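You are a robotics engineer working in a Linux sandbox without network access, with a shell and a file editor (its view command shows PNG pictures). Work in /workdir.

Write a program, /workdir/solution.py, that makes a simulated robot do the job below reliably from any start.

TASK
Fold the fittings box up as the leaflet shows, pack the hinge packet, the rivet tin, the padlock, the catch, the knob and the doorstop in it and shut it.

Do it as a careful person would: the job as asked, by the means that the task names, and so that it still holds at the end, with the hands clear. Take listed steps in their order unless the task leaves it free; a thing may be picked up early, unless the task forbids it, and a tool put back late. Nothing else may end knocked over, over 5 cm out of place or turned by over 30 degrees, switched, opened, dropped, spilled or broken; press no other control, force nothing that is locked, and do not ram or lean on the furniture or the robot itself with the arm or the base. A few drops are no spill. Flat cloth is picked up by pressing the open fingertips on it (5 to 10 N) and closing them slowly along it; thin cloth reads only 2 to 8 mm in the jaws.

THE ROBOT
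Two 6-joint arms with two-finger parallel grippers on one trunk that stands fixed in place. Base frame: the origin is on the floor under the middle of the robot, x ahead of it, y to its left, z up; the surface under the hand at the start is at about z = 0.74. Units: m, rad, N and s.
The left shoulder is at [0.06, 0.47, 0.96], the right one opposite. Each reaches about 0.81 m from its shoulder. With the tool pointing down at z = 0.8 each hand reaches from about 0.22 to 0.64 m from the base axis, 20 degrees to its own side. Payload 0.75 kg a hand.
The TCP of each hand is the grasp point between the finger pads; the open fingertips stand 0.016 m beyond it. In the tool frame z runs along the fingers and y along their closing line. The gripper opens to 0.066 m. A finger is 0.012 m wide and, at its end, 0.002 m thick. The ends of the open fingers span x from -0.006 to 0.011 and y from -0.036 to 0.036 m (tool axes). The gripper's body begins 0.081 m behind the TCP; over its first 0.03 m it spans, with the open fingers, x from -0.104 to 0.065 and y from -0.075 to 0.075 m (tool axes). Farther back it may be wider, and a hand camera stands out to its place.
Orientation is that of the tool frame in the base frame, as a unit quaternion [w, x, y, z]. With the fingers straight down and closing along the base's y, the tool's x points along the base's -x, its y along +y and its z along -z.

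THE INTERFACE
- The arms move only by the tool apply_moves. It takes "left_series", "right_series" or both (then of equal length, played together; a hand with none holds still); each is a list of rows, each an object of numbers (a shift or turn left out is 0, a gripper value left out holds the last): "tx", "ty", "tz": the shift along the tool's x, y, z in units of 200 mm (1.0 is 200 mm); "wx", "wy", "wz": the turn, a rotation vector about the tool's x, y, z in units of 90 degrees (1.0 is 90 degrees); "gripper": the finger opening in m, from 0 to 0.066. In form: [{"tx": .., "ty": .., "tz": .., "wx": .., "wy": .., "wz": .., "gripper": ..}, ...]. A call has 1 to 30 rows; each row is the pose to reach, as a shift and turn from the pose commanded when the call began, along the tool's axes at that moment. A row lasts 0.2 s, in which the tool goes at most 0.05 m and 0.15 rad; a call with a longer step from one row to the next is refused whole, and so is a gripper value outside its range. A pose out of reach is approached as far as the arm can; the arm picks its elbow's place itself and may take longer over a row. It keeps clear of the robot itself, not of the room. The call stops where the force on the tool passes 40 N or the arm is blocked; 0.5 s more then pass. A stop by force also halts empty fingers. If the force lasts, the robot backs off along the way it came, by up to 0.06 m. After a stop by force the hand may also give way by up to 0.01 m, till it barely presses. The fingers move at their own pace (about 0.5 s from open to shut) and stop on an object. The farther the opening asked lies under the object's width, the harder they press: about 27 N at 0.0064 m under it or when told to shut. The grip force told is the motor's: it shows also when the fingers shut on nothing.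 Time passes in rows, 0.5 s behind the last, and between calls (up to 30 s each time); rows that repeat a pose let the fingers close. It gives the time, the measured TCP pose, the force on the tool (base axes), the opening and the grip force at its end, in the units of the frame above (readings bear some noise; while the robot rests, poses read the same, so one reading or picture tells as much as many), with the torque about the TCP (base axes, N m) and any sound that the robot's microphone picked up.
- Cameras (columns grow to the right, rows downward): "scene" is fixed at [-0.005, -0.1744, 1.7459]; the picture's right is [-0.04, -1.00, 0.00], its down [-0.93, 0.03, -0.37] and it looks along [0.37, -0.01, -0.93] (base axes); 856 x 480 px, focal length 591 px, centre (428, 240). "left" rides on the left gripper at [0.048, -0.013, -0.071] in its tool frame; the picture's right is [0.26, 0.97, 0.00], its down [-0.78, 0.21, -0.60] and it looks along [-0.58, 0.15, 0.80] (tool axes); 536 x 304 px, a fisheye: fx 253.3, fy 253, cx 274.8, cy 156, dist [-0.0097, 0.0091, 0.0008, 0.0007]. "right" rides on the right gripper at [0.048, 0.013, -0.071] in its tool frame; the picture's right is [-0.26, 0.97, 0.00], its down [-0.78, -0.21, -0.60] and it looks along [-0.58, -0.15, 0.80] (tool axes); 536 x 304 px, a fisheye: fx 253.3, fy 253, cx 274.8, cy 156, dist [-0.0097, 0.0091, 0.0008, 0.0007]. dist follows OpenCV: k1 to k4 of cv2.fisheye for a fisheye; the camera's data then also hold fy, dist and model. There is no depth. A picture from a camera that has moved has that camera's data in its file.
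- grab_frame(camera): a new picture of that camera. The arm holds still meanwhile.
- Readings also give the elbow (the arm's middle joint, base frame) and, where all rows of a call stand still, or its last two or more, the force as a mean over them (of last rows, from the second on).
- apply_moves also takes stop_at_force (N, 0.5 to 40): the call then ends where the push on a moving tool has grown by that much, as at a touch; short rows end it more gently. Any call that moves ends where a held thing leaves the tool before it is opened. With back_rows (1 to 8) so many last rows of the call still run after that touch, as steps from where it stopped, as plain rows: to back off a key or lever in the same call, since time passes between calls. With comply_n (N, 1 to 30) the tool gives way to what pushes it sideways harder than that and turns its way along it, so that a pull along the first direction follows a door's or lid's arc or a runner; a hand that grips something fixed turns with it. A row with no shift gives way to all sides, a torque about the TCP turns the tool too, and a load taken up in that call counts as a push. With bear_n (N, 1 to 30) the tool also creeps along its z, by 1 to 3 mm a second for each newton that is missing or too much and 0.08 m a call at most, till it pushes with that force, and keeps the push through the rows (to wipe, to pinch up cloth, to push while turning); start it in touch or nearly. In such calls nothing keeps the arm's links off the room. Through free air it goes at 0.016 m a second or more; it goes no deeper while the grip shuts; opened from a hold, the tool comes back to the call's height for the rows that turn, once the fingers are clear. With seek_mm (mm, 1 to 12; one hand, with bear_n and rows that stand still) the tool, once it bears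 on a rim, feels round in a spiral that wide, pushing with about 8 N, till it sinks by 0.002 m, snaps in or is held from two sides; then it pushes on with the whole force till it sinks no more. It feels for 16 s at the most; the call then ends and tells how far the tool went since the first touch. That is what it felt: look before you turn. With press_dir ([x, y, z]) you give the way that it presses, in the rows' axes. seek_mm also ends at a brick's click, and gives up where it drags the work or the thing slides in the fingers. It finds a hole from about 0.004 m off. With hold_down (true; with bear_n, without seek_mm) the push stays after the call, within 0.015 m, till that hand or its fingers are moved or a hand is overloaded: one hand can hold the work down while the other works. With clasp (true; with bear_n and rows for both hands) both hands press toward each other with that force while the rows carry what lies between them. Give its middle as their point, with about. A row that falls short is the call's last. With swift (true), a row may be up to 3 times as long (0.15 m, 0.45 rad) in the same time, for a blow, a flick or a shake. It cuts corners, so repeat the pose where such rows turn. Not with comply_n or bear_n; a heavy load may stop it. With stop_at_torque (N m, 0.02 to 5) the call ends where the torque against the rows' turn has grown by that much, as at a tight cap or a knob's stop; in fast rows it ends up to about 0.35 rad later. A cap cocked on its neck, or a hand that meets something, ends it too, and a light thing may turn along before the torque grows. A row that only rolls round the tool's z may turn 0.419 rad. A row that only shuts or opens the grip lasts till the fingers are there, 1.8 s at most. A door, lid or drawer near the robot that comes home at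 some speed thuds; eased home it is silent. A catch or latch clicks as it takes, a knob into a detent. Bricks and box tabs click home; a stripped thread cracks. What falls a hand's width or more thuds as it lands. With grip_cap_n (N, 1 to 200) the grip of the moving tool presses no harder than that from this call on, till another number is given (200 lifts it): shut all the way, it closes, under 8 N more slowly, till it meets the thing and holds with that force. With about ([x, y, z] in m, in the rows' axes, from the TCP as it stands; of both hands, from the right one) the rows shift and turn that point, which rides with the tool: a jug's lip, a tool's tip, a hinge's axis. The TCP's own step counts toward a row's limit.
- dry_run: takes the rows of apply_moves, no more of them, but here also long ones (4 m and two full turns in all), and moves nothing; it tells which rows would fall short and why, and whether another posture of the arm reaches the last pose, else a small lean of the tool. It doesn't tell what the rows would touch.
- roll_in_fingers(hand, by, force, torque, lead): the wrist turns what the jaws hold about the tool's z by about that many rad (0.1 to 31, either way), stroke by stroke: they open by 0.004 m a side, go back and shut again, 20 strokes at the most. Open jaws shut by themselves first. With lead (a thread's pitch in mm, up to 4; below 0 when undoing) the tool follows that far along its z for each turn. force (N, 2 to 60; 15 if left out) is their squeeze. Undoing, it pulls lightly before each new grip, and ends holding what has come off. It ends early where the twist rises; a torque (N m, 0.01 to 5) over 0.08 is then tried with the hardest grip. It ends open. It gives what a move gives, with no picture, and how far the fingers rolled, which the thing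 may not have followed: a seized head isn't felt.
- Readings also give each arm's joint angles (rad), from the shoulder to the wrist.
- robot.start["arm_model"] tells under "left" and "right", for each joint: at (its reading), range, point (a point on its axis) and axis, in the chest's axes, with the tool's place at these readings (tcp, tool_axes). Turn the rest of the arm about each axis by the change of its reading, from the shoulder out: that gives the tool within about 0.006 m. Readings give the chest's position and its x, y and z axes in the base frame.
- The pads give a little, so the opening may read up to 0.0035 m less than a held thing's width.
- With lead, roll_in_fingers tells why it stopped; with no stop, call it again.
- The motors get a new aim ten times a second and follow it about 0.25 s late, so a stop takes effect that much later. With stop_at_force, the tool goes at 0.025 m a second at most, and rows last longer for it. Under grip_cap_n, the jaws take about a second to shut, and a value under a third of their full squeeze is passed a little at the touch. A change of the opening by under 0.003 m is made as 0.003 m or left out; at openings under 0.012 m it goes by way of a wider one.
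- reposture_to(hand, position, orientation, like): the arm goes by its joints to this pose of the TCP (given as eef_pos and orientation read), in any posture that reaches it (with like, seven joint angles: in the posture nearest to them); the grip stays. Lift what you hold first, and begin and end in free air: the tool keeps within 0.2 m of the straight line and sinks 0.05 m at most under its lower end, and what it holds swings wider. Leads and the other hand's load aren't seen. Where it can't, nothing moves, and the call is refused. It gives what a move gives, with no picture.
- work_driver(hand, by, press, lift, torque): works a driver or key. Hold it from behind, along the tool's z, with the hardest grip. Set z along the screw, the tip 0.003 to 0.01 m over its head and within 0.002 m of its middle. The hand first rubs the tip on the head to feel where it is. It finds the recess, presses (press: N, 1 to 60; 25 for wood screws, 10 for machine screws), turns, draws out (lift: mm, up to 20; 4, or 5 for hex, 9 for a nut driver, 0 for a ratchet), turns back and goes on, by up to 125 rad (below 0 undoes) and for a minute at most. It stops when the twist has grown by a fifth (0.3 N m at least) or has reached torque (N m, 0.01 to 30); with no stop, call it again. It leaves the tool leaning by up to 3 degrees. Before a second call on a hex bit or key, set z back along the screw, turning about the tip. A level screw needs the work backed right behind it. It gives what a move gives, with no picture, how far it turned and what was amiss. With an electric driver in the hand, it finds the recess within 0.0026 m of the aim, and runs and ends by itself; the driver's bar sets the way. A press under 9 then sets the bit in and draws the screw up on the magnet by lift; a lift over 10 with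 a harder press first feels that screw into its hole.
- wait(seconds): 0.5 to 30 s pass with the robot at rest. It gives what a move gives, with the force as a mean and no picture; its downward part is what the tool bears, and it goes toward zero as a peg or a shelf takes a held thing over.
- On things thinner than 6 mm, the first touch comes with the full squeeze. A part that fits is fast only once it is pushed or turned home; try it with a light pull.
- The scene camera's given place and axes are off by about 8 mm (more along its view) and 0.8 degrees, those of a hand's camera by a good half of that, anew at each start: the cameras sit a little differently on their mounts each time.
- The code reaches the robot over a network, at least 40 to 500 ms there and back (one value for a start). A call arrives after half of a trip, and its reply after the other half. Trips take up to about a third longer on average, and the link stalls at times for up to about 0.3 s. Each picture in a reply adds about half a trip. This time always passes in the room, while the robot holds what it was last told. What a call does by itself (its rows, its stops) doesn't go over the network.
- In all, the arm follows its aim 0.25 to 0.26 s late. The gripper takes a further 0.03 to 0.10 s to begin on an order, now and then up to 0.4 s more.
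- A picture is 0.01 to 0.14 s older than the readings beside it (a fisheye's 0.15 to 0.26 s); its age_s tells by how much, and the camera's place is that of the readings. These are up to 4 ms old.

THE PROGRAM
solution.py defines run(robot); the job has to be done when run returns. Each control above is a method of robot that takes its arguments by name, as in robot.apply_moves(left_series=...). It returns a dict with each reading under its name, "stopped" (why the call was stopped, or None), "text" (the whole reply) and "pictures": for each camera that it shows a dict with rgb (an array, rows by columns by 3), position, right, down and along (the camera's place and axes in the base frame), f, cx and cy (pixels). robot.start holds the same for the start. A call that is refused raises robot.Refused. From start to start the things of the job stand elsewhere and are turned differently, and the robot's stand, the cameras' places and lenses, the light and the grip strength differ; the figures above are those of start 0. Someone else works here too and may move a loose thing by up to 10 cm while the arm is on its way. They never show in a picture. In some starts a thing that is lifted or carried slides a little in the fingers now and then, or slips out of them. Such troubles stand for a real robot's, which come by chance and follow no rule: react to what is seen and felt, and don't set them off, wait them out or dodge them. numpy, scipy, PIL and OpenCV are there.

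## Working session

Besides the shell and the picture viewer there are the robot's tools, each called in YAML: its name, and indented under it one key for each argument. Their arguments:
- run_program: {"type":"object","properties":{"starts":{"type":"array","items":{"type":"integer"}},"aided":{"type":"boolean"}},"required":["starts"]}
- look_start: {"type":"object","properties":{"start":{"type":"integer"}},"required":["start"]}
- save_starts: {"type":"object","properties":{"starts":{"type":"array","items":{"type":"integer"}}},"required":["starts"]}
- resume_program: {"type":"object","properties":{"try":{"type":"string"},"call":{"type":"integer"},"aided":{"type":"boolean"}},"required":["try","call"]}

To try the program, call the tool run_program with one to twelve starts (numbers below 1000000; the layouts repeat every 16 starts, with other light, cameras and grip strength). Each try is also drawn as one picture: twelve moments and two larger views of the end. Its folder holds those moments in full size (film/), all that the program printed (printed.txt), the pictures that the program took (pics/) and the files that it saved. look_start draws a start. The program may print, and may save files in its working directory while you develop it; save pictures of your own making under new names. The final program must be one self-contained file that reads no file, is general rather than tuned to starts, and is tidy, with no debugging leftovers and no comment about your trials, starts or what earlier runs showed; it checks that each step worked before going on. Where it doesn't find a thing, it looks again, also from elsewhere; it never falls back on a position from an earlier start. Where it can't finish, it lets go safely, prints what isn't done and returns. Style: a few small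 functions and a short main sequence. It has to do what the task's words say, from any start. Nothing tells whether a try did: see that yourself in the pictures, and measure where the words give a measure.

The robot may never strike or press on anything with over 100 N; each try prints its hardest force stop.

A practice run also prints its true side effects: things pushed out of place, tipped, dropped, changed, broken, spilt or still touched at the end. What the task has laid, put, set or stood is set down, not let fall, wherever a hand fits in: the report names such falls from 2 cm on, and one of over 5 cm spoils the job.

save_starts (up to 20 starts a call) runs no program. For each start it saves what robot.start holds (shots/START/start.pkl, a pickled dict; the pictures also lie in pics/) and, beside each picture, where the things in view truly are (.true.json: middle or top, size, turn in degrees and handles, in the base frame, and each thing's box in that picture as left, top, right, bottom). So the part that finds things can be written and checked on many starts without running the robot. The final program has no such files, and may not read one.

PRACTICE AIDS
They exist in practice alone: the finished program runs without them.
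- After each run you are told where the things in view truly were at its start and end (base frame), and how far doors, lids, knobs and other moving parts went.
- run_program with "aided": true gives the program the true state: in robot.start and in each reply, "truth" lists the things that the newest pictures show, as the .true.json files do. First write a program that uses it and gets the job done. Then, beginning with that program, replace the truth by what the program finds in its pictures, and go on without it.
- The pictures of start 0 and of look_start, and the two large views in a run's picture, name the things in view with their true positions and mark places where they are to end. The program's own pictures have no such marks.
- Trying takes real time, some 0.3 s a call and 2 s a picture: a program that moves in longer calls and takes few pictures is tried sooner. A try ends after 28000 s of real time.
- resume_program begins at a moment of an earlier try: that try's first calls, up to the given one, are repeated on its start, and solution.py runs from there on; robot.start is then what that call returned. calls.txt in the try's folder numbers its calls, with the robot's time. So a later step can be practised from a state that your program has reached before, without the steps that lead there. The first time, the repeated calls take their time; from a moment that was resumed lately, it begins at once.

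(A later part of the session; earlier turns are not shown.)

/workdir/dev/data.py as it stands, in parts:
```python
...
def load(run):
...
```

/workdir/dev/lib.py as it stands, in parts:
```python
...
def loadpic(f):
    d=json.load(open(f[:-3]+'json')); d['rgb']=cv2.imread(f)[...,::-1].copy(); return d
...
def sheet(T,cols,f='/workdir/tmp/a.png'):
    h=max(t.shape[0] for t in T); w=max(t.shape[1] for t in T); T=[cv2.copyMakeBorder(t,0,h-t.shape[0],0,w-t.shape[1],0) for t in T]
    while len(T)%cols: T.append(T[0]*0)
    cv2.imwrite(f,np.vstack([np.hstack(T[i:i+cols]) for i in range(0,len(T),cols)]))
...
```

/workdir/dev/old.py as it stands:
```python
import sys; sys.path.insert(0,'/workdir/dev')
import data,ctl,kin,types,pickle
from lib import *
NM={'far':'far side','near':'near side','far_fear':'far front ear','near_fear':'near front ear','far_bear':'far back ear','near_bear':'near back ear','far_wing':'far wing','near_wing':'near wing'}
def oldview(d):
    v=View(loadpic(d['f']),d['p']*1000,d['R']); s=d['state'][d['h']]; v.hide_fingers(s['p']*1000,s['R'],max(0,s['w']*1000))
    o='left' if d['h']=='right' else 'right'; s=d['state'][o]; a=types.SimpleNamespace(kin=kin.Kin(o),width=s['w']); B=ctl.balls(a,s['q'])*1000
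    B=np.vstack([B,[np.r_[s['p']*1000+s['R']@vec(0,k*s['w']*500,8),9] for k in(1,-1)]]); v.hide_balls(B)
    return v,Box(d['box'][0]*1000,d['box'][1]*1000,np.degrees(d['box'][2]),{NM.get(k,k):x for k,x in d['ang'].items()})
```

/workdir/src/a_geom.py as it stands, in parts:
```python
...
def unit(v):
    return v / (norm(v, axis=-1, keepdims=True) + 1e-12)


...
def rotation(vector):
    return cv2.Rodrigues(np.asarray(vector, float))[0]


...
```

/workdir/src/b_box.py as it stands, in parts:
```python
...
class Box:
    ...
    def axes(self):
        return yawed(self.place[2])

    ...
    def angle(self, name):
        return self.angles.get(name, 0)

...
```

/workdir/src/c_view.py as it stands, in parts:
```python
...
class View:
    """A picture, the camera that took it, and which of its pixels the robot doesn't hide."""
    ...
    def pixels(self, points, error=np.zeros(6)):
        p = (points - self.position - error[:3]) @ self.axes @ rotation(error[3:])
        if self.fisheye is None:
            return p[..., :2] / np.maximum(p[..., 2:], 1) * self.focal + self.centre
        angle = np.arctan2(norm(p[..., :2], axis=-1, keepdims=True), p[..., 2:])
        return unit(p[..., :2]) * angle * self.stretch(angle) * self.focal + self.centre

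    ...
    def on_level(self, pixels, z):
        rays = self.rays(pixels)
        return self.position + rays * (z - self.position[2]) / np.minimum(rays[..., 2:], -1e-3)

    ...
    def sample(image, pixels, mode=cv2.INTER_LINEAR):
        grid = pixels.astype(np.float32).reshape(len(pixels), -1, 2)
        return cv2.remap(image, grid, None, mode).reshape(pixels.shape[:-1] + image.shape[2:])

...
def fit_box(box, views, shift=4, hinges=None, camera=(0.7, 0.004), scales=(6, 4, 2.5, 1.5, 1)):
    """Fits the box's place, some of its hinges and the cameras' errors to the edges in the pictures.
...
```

View /workdir/tmp/a.png

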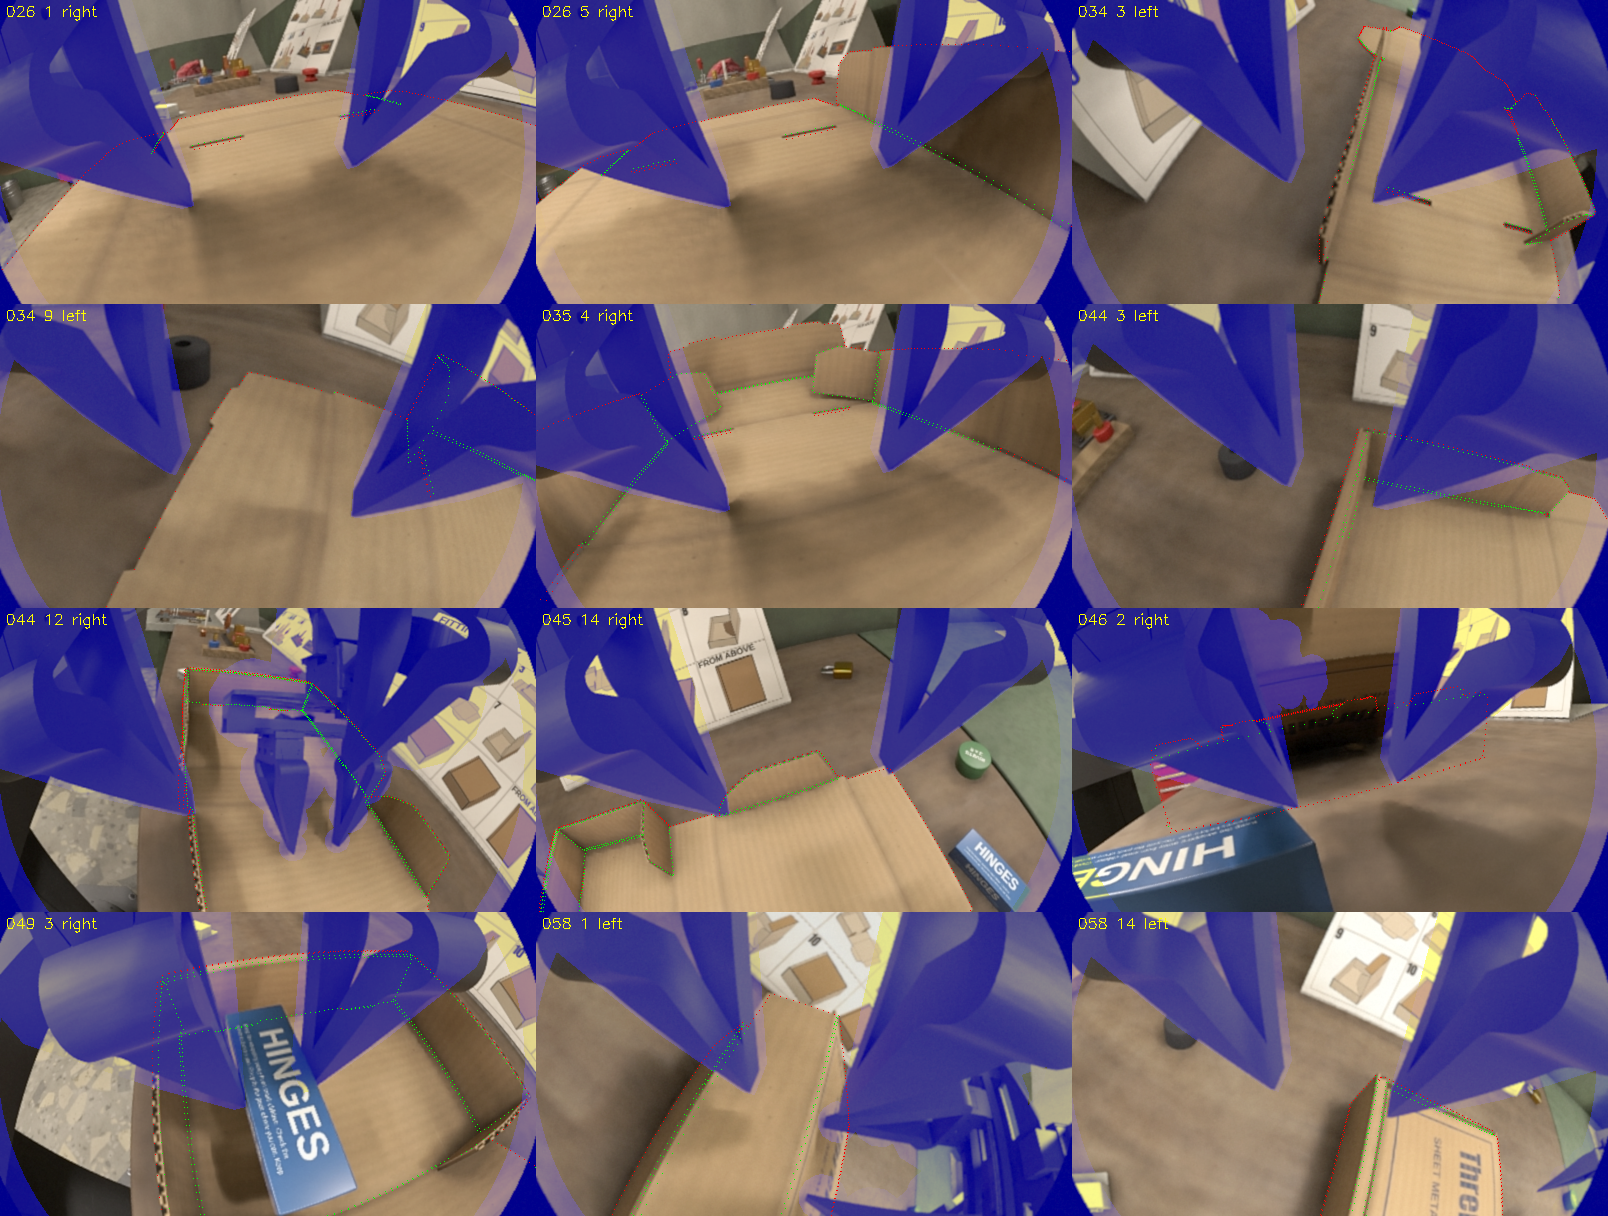

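```bash
cd /workdir; cat > dev/ev1.py <<'E'
from old import *
rng=np.random.default_rng(0)
def scan(b,views,name,rng_):
    F=[fit_box(Box(*b.place,{**b.angles,name:a}),views,shift=2.5,hinges={name:7},scales=(6,3,1.5)) for a in rng_]
    f=max(F,key=lambda f:f.score); o=[g.score for g in F if abs(g.box.angle(name)-f.box.angle(name))>8]
    return f,f.score-max(o+[-99])
for r,names in(('026',['far side','near side']),('029',['far side']),('034',['far front ear','near front ear','front']),('035',['front','inner']),('044',['inner','far wing','near wing','flap']),('045',['far back ear','near back ear']),('046',['back']),('058',['lid','flap'])):
    for i,d in enumerate(data.load(r)):
        v,b=oldview(d); b.place+=rng.normal(0,1,3)*(2,2,0.5); o=f"{r} {i:2d} {d['h'][0]}"
        for n in names:
            f,m=scan(b,[v],n,range(0,131,10)); t=b.angle(n); e=f.box.angle(n)
            o+=f" | {n} {t:.0f}->{e:.0f} sd{np.sqrt(f.spread[3,3]):.1f} m{m:.0f}"+(' ***' if abs(e-t)>6 and m>3 else '')
        print(o)
E
cd dev; time python3 ev1.py
```

```text
026  0 r | far side 0->-0 sd1.0 m1 | near side 0->0 sd1.3 m14
026  1 r | far side 0->-1 sd1.0 m0 | near side 0->-0 sd1.1 m11
026  2 l | far side 0->-1 sd1.1 m47 | near side 0->2 sd2.0 m2
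026  3 l | far side 12->11 sd1.5 m17 | near side 0->1 sd1.4 m4
026  4 l | far side 78->77 sd0.6 m32 | near side 0->1 sd2.9 m3
026  5 r | far side 78->75 sd1.8 m16 | near side 0->1 sd1.1 m9
026  6 l | far side 78->70 sd4.3 m1 | near side 0->1 sd1.2 m25
026  7 l | far side 78->64 sd3.3 m1 | near side 8->9 sd1.4 m11
026  8 l | far side 78->70 sd4.8 m2 | near side 8->8 sd1.2 m22
026  9 l | far side 78->64 sd3.2 m1 | near side 33->32 sd1.3 m19
026 10 l | far side 78->55 sd3.4 m1 | near side 79->79 sd0.9 m7
026 11 r | far side 78->76 sd2.1 m18 | near side 79->37 sd6.5 m0
026 12 l | far side 78->76 sd1.2 m5 | near side 79->100 sd6.8 m0
026 13 l | far side 78->52 sd3.7 m0 | near side 79->110 sd1.0 m3
029  0 r | far side 0->-0 sd0.9 m3
029  1 r | far side 0->0 sd1.0 m3
029  2 r | far side 0->-0 sd0.9 m1
029  3 l | far side 0->-0 sd1.1 m39
029  4 l | far side 13->12 sd1.5 m15
029  5 l | far side 40->-2 sd2.0 m1
034  0 r | far front ear -1->-3 sd1.6 m11 | near front ear -6->0 sd7.0 m0 | front 0->1 sd0.4 m12
034  1 l | far front ear -1->3 sd2.7 m17 | near front ear -6->-4 sd0.5 m0 | front 0->1 sd0.6 m35
034  2 l | far front ear -1->0 sd7.0 m0 | near front ear 72->72 sd2.3 m1 | front 0->1 sd0.8 m20
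034  3 l | far front ear -1->-0 sd0.5 m3 | near front ear 72->75 sd0.6 m10 | front 0->-3 sd1.9 m11
034  4 l | far front ear 75->73 sd0.5 m8 | near front ear 72->0 sd7.0 m0 | front 0->1 sd0.6 m34
034  5 l | far front ear 75->0 sd7.0 m0 | near front ear 72->0 sd7.0 m0 | front -0->0 sd7.0 m0
034  6 l | far front ear 75->74 sd0.8 m4 | near front ear 72->0 sd7.0 m0 | front -0->0 sd7.0 m0
034  7 l | far front ear 75->60 sd7.0 m0 | near front ear 72->0 sd7.0 m0 | front -0->-0 sd0.7 m37
034  8 l | far front ear 75->77 sd0.6 m2 | near front ear 72->0 sd7.0 m0 | front 1->2 sd0.9 m29
034  9 l | far front ear 75->60 sd7.0 m0 | near front ear 72->0 sd7.0 m0 | front 1->0 sd0.7 m35
034 10 l | far front ear 75->77 sd0.5 m6 | near front ear 73->0 sd7.0 m0 | front 10->11 sd0.9 m34
034 11 l | far front ear 76->77 sd2.0 m1 | near front ear 76->0 sd7.0 m0 | front 50->50 sd0.4 m38
034 12 r | far front ear 122->121 sd0.9 m5 | near front ear 125->117 sd3.8 m0 | front 98->49 sd0.8 m15 ***
034 13 r | far front ear 130->128 sd0.8 m7 | near front ear 131->0 sd7.0 m0 | front 100->88 sd0.8 m1
035  0 r | front 45->46 sd0.6 m23 | inner 11->14 sd2.0 m5
035  1 r | front 30->32 sd0.7 m43 | inner 13->11 sd3.5 m12
035  2 r | front 24->25 sd0.7 m18 | inner 12->10 sd2.1 m7
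035  3 l | front 35->34 sd0.4 m18 | inner 2->-0 sd0.6 m21
035  4 r | front 35->36 sd0.6 m44 | inner 2->5 sd2.8 m6
035  5 r | front 84->84 sd0.5 m26 | inner 6->6 sd0.5 m27
035  6 r | front 86->86 sd0.4 m31 | inner 9->9 sd0.4 m45
035  7 r | front 89->56 sd1.1 m6 *** | inner 16->21 sd0.4 m13
035  8 r | front 89->91 sd0.7 m27 | inner 53->58 sd1.6 m13
035  9 r | front 89->87 sd1.0 m29 | inner 64->60 sd1.6 m14
035 10 l | front 49->52 sd0.3 m20 | inner 35->40 sd0.7 m4
035 11 r | front 49->50 sd0.9 m8 | inner 35->33 sd0.8 m15
044  0 r | inner 51->59 sd1.3 m2 | far wing 0->0 sd7.0 m0 | near wing 0->0 sd7.0 m0 | flap 0->0 sd7.0 m0
044  1 l | inner 110->10 sd2.2 m1 | far wing 0->11 sd6.7 m0 | near wing 0->0 sd7.0 m0 | flap 0->0 sd7.0 m0
044  2 l | inner 109->9 sd2.4 m1 | far wing 0->-0 sd6.7 m0 | near wing 0->0 sd7.0 m0 | flap 0->0 sd7.0 m0
044  3 l | inner 106->121 sd0.5 m6 *** | far wing 0->2 sd2.4 m7 | near wing 0->0 sd7.0 m0 | flap 0->0 sd7.0 m0
044  4 l | inner 106->58 sd6.7 m3 *** | far wing 0->0 sd6.7 m0 | near wing 0->0 sd7.0 m0 | flap 0->2 sd2.0 m7
044  5 l | inner 96->106 sd0.6 m6 *** | far wing 0->-0 sd6.7 m0 | near wing 0->0 sd7.0 m0 | flap 0->1 sd2.1 m6
044  6 l | inner 96->0 sd7.0 m0 | far wing 0->1 sd1.1 m10 | near wing 0->1 sd1.3 m9 | flap 1->1 sd1.0 m9
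044  7 r | inner 96->75 sd3.4 m3 | far wing 0->1 sd1.4 m30 | near wing 0->1 sd4.1 m2 | flap 0->0 sd7.0 m0
044  8 r | inner 96->66 sd2.9 m1 | far wing 13->13 sd2.1 m22 | near wing 0->2 sd3.0 m2 | flap 0->130 sd7.0 m0
044  9 r | inner 96->53 sd5.2 m0 | far wing 84->83 sd0.7 m20 | near wing 0->1 sd5.6 m2 | flap 0->0 sd7.0 m0
044 10 r | inner 96->95 sd4.5 m0 | far wing 84->78 sd4.6 m10 *** | near wing 0->3 sd1.4 m18 | flap 0->0 sd7.0 m0
044 11 r | inner 96->128 sd6.9 m1 | far wing 84->70 sd4.8 m6 *** | near wing 31->30 sd1.4 m23 | flap 0->20 sd7.0 m0
044 12 r | inner 96->90 sd6.5 m2 | far wing 84->85 sd2.2 m8 | near wing 82->83 sd0.9 m1 | flap 0->11 sd6.8 m0
044 13 r | inner 96->0 sd7.0 m0 | far wing 84->87 sd4.0 m1 | near wing 82->0 sd7.0 m0 | flap 0->1 sd1.4 m17
044 14 r | inner 96->0 sd7.0 m0 | far wing 84->89 sd2.9 m3 | near wing 82->0 sd7.0 m0 | flap 0->1 sd1.9 m14
044 15 r | inner 96->0 sd7.0 m0 | far wing 84->86 sd3.9 m2 | near wing 82->0 sd7.0 m0 | flap 0->1 sd1.4 m18
044 16 r | inner 96->0 sd7.0 m0 | far wing 84->90 sd3.1 m3 | near wing 82->0 sd7.0 m0 | flap 8->10 sd1.9 m14
044 17 r | inner 96->0 sd7.0 m0 | far wing 84->88 sd3.4 m2 | near wing 82->0 sd7.0 m0 | flap 8->9 sd1.4 m14
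044 18 r | inner 96->0 sd7.0 m0 | far wing 84->85 sd5.3 m2 | near wing 82->0 sd7.0 m0 | flap 14->14 sd1.9 m43
045  0 l | far back ear -0->-1 sd1.1 m7 | near back ear -6->50 sd7.0 m0
045  1 r | far back ear -0->0 sd7.0 m0 | near back ear -6->0 sd7.0 m0
045  2 r | far back ear -0->1 sd4.5 m2 | near back ear -6->0 sd7.0 m0
045  3 r | far back ear -0->0 sd7.0 m0 | near back ear -6->0 sd7.0 m0
045  4 r | far back ear -0->0 sd5.5 m1 | near back ear -6->0 sd7.0 m0
045  5 r | far back ear -0->-0 sd1.6 m4 | near back ear -6->0 sd7.0 m0
045  6 l | far back ear -0->-1 sd1.1 m7 | near back ear -6->0 sd7.0 m0
045  7 l | far back ear -0->50 sd7.0 m0 | near back ear -6->0 sd7.0 m0
045  8 l | far back ear -0->-0 sd1.1 m12 | near back ear -6->10 sd7.0 m0
045  9 r | far back ear -0->0 sd2.2 m10 | near back ear -6->-4 sd0.6 m11
045 10 r | far back ear -0->0 sd7.0 m0 | near back ear 84->88 sd0.9 m8
045 11 r | far back ear -0->-1 sd0.4 m26 | near back ear 84->85 sd0.7 m15
045 12 r | far back ear 85->80 sd1.0 m2 | near back ear 84->0 sd7.0 m0
045 13 r | far back ear 85->82 sd1.8 m4 | near back ear 84->0 sd7.0 m0
045 14 r | far back ear 85->88 sd1.0 m12 | near back ear 84->0 sd7.0 m0
045 15 r | far back ear 85->84 sd1.9 m3 | near back ear 84->0 sd7.0 m0
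045 16 r | far back ear 85->87 sd1.0 m14 | near back ear 84->0 sd7.0 m0
045 17 r | far back ear 85->82 sd1.8 m5 | near back ear 84->0 sd7.0 m0
045 18 r | far back ear 85->87 sd1.0 m13 | near back ear 84->0 sd7.0 m0
045 19 r | far back ear 85->91 sd5.1 m0 | near back ear 84->0 sd7.0 m0
045 20 l | far back ear 85->88 sd2.3 m10 | near back ear 84->87 sd2.8 m3
045 21 l | far back ear 85->87 sd2.6 m10 | near back ear 84->86 sd2.7 m2
045 22 l | far back ear 85->88 sd2.3 m10 | near back ear 84->88 sd2.8 m2
046  0 r | back -0->-0 sd0.4 m56
046  1 r | back -0->21 sd0.5 m66 ***
046  2 r | back -0->21 sd0.4 m0
046  3 l | back 39->40 sd0.3 m74
046  4 l | back 63->64 sd0.2 m101
046  5 l | back 85->85 sd0.3 m30
046  6 l | back 39->39 sd0.2 m102
046  7 r | back 39->40 sd0.2 m41
046  8 r | back 39->120 sd6.8 m0
058  0 l | lid 60->60 sd0.1 m35 | flap 55->56 sd0.6 m11
058  1 l | lid 59->60 sd0.2 m5 | flap 55->50 sd2.1 m9
058  2 r | lid 60->59 sd0.3 m2 | flap 64->40 sd7.0 m0
058  3 l | lid 60->60 sd0.2 m7 | flap 64->64 sd1.2 m11
058  4 r | lid 59->59 sd0.3 m2 | flap 66->40 sd7.0 m0
058  5 l | lid 59->60 sd0.2 m11 | flap 66->65 sd1.2 m11
058  6 l | lid 63->78 sd0.6 m11 *** | flap 74->73 sd0.9 m6
058  7 l | lid 68->69 sd0.2 m6 | flap 74->75 sd0.8 m14
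058  8 l | lid 67->68 sd0.2 m24 | flap 104->104 sd0.5 m5
058  9 l | lid 73->90 sd2.8 m5 *** | flap 109->108 sd0.5 m10
058 10 l | lid 81->81 sd0.1 m22 | flap 105->99 sd0.3 m9
058 11 l | lid 80->81 sd0.1 m6 | flap 93->100 sd0.3 m13 ***
058 12 l | lid 80->81 sd0.2 m9 | flap 93->107 sd0.6 m14 ***
058 13 l | lid 92->90 sd3.0 m4 | flap 88->65 sd0.4 m14 ***
058 14 l | lid 95->96 sd0.4 m12 | flap 85->70 sd0.8 m8 ***
058 15 l | lid 95->95 sd0.3 m22 | flap 85->70 sd0.9 m8 ***
058 16 r | lid 95->123 sd0.3 m9 *** | flap 85->80 sd6.8 m0
real	2m12.208s
user	2m10.622s
sys	0m0.417s
```

```bash
cd /workdir/dev; cat > shots.py <<'E'
from lib import *
ITEMS6=('hinge packet','rivet tin','padlock','catch','knob','doorstop')
def truth(f):
    tr=json.load(open(f[:-3]+'true.json')); tr=tr if isinstance(tr,list) else tr['things']; return {t['name']:t for t in tr}
def scene(n):
    f=f'/workdir/shots/{n}/pics/000_scene.png'; v=View(loadpic(f)); tr=truth(f); b=tr['fittings box']; b=Box(b['centre'][0]*1000,b['centre'][1]*1000,b['yaw']%360-180)
    fit=fit_box(b,[v],shift=0.01,camera=(8,0.014),scales=(10,6,4,2.5,1.5,1)); e=fit.cameras[0]; v.position=v.position+e[:3]; v.axes=v.axes@rotation(e[3:])
    return v,tr,b,fit
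if __name__=='__main__':
    T=[]
    for name in ITEMS6:
      for n in range(16):
        v,tr,b,fit=scene(n)
        if name==ITEMS6[0]: print(n,v.position,fit.cameras[0]*[1,1,1,57,57,57],round(fit.share,2))
        c=np.array(tr[name]['centre'])*1000; g=np.stack(np.meshgrid(np.arange(56,-56,-1.),np.arange(56,-56,-1.),[0],indexing='ij'),-1)[:,:,0]+c
        T.append(np.clip(v.sample(v.rgb,v.pixels(g),cv2.INTER_CUBIC),0,255)[...,::-1].astype(np.uint8))
    sheet(T,16); print({k:tr[k] for k in ITEMS6})
E
python3 shots.py; python3 - <<'E'
import cv2,numpy as np
cv2.imwrite('/workdir/tmp/b.png',np.vstack([np.hstack([cv2.imread(f'/workdir/shots/{n}/pics/000_scene.png') for n in r]) for r in((1,5),(7,12))]))
E
```

```text
0 [  -8.5  -170.45 1756.53] [-3.5   3.95 10.63 -0.48  0.33 -0.66] 0.59
1 [  51.01 -125.99 1869.58] [ 0.21  2.71 -7.52 -0.37 -0.06  0.36] 0.62
2 [ 225.53 -245.98 1781.68] [-1.77 -2.48  9.88 -0.03  0.46 -0.87] 0.47
3 [ 197.23   54.54 1787.84] [  3.83  -3.36 -13.56   0.54   0.22  -0.35] 0.49
4 [ 204.72 -133.87 1762.56] [ 1.92 -0.07 -1.94 -0.22  0.66  0.4 ] 0.5
5 [  -0.85  248.74 1906.65] [  4.85  -2.56 -15.75  -0.53   0.07   0.2 ] 0.54
6 [  73.1   104.66 2111.37] [  6.4   -3.24 -16.93   0.46  -0.64   0.66] 0.53
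7 [  26.5  -325.96 2108.78] [-4.1  -1.56 -6.62 -1.22 -0.15  0.04] 0.46
8 [ -91.29  -75.82 2088.06] [ 0.21  2.08 -2.94  0.23 -0.29 -0.11] 0.43
9 [ 127.5     1.34 1744.52] [ 2.4  -2.36 -9.08 -0.15  0.74 -0.95] 0.5
10 [ 248.79 -318.96 1712.69] [ 3.99  4.84 -3.41 -0.3   0.25 -0.63] 0.54
11 [ 210.81  263.35 1693.13] [  3.51  -3.05 -17.27  -0.34  -0.23   0.06] 0.48
12 [ 130.77 -370.   1859.31] [  2.97   5.4  -12.39   0.23  -0.05   0.59] 0.62
13 [ 225.93  215.74 1731.99] [  5.93  -3.86 -13.91   0.33  -0.67   0.84] 0.48
14 [ 163.14   94.3  1791.14] [-0.66  4.8  11.04  0.63  0.18  0.41] 0.56
15 [  44.52 -221.34 1822.02] [  8.02   2.36 -11.48   0.12  -0.2    0.03] 0.61
{'hinge packet': {'name': 'hinge packet', 'centre': [0.687, -0.311, 0.75], 'size': [0.079, 0.025, 0.02], 'yaw': -86.0, 'tilt': 0, 'foot_top_z': [0.74, 0.76], 'box': [469, 164, 508, 180]}, 'rivet tin': {'name': 'rivet tin', 'centre': [0.525, -0.289, 0.75], 'size': [0.039, 0.039, 0.02], 'yaw': -31.0, 'tilt': 0, 'foot_top_z': [0.74, 0.76], 'box': [466, 231, 486, 252]}, 'padlock': {'name': 'padlock', 'centre': [0.457, -0.334, 0.748], 'size': [0.054, 0.034, 0.016], 'yaw': 78.0, 'tilt': 0, 'foot_top_z': [0.74, 0.756], 'box': [486, 266, 514, 287]}, 'catch': {'name': 'catch', 'centre': [0.437, 0.267, 0.748], 'size': [0.046, 0.028, 0.016], 'yaw': 96.0, 'tilt': 0, 'foot_top_z': [0.74, 0.756], 'box': [176, 266, 203, 279]}, 'knob': {'name': 'knob', 'centre': [0.385, 0.297, 0.752], 'size': [0.03, 0.03, 0.024], 'yaw': -76.0, 'tilt': 0, 'foot_top_z': [0.74, 0.764], 'box': [157, 286, 176, 303]}, 'doorstop': {'name': 'doorstop', 'centre': [0.666, 0.284, 0.751], 'size': [0.034, 0.034, 0.022], 'yaw': -121.0, 'tilt': 0, 'foot_top_z': [0.74, 0.762], 'box': [196, 160, 212, 166]}}
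```

View /workdir/tmp/a.png

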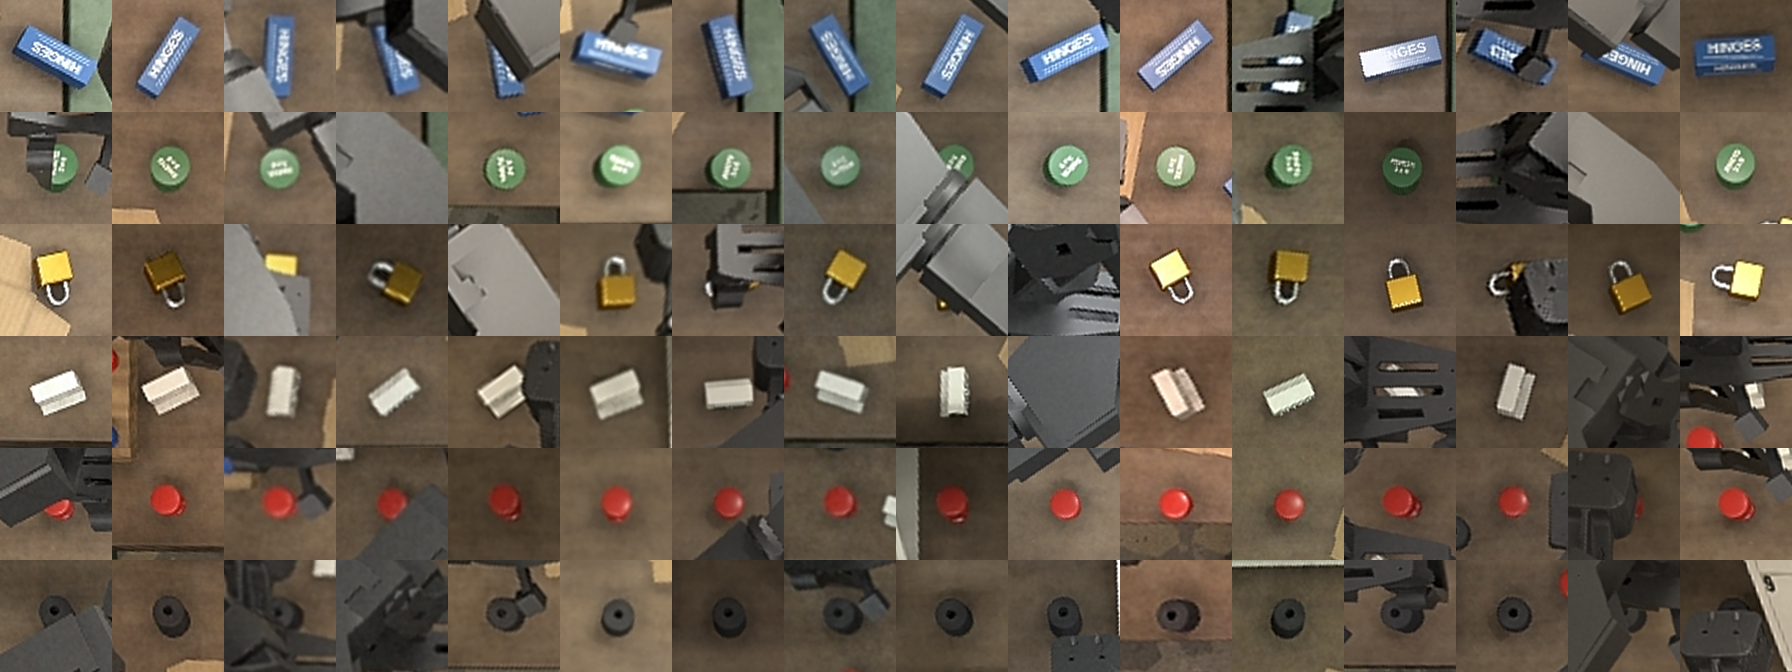

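View /workdir/tmp/b.png

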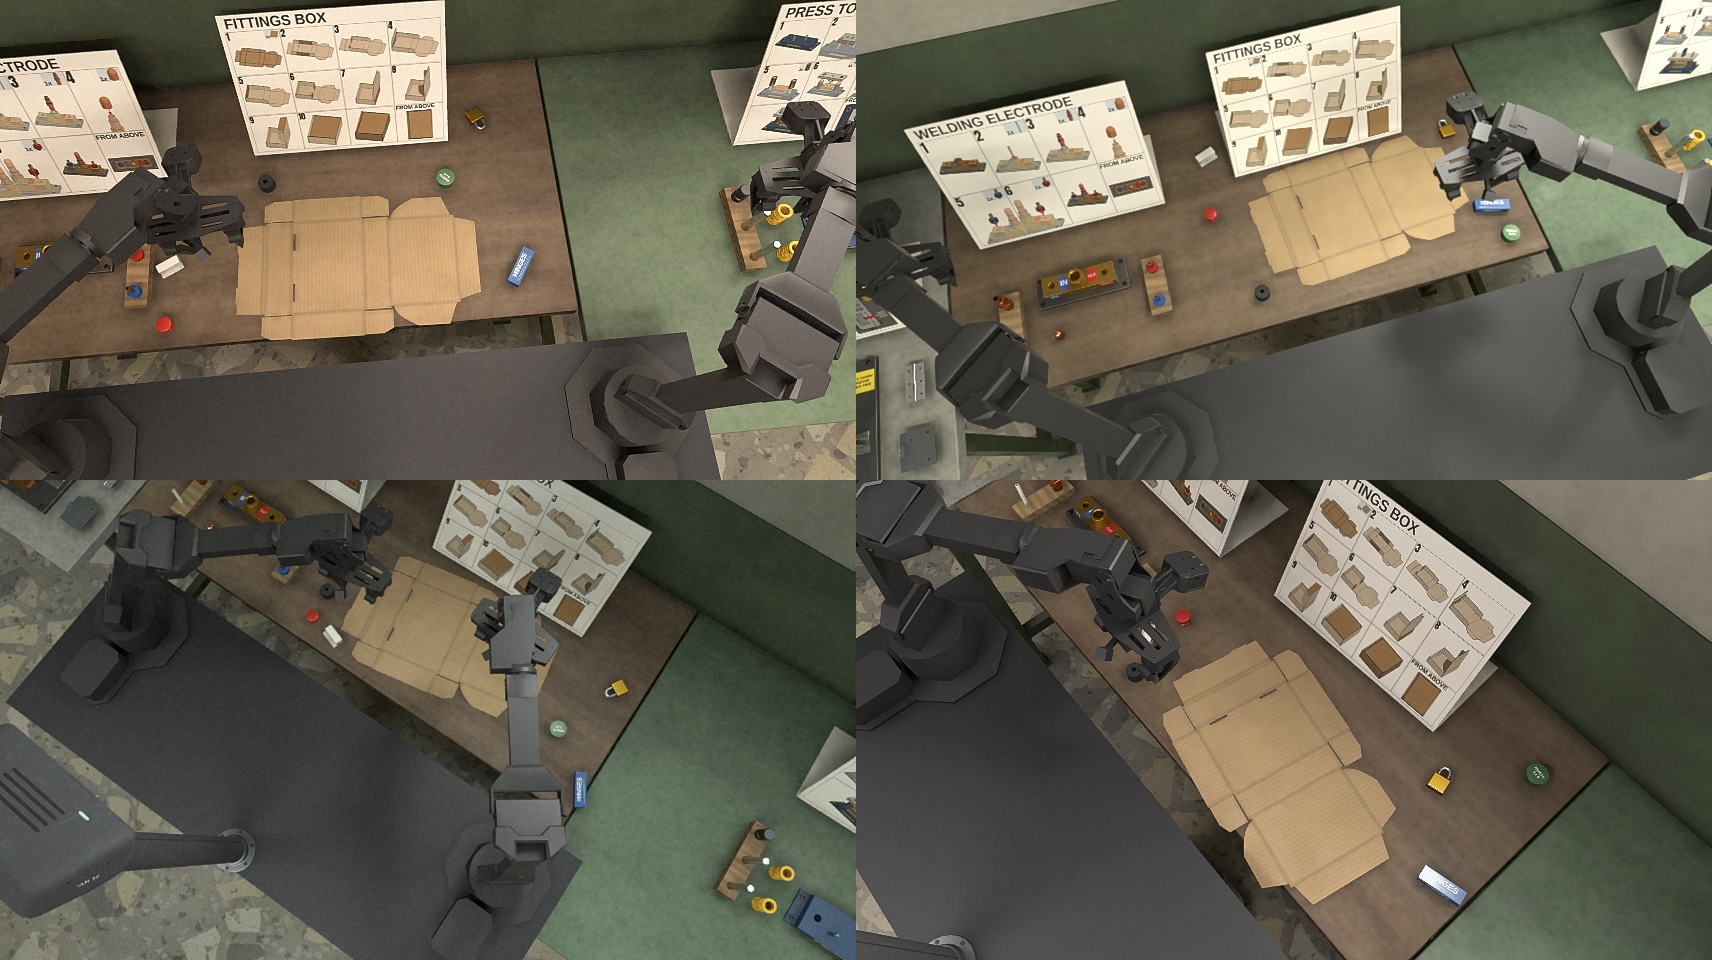

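```bash
cd /workdir/dev; cat > t.py <<'E'
from shots import *
for n,c in((1,[(255,155),(447,140),(216,15),(445,1)]),(5,[(380,177),(546,134),(350,53),(543,6)]),(5,[(120,250),(309,203),(49,129),(269,81)])):
    v,tr,b,fit=scene(n); P=v.on_level(np.array(c[:2],float),740); t=unit(P[1]-P[0]); print('bottom',P[:,:2].round(),norm(P[1]-P[0]))
    best=min(np.arange(800,1100),key=lambda z:abs(norm(np.diff(v.on_level(np.array(c[2:],float),z),axis=0))-norm(P[1]-P[0])))
    Q=v.on_level(np.array(c[2:],float),best); print(Q.round(),(Q-P).round(),np.degrees(np.arctan2(best-740,norm((Q-P)[:,:2],axis=1))))
E
python3 t.py; python3 mos.py 049 all 4 0.8
```

```text
bottom [[ 654.  194.]
 [ 648. -224.]] 418.0361775371257
[[ 804.  189. 1002.]
 [ 793. -228. 1002.]] [[151.  -5. 262.]
 [145.  -4. 262.]] [60.09 61.03]
bottom [[ 615.  194.]
 [ 621. -225.]] 419.22762295544646
[[ 770.  198.  997.]
 [ 780. -221.  997.]] [[155.   3. 257.]
 [159.   3. 257.]] [58.92 58.19]
bottom [[593. 802.]
 [594. 369.]] 432.08917629568043
[[763. 802. 981.]
 [759. 370. 981.]] [[169.   0. 241.]
 [166.   0. 241.]] [54.89 55.48]
```

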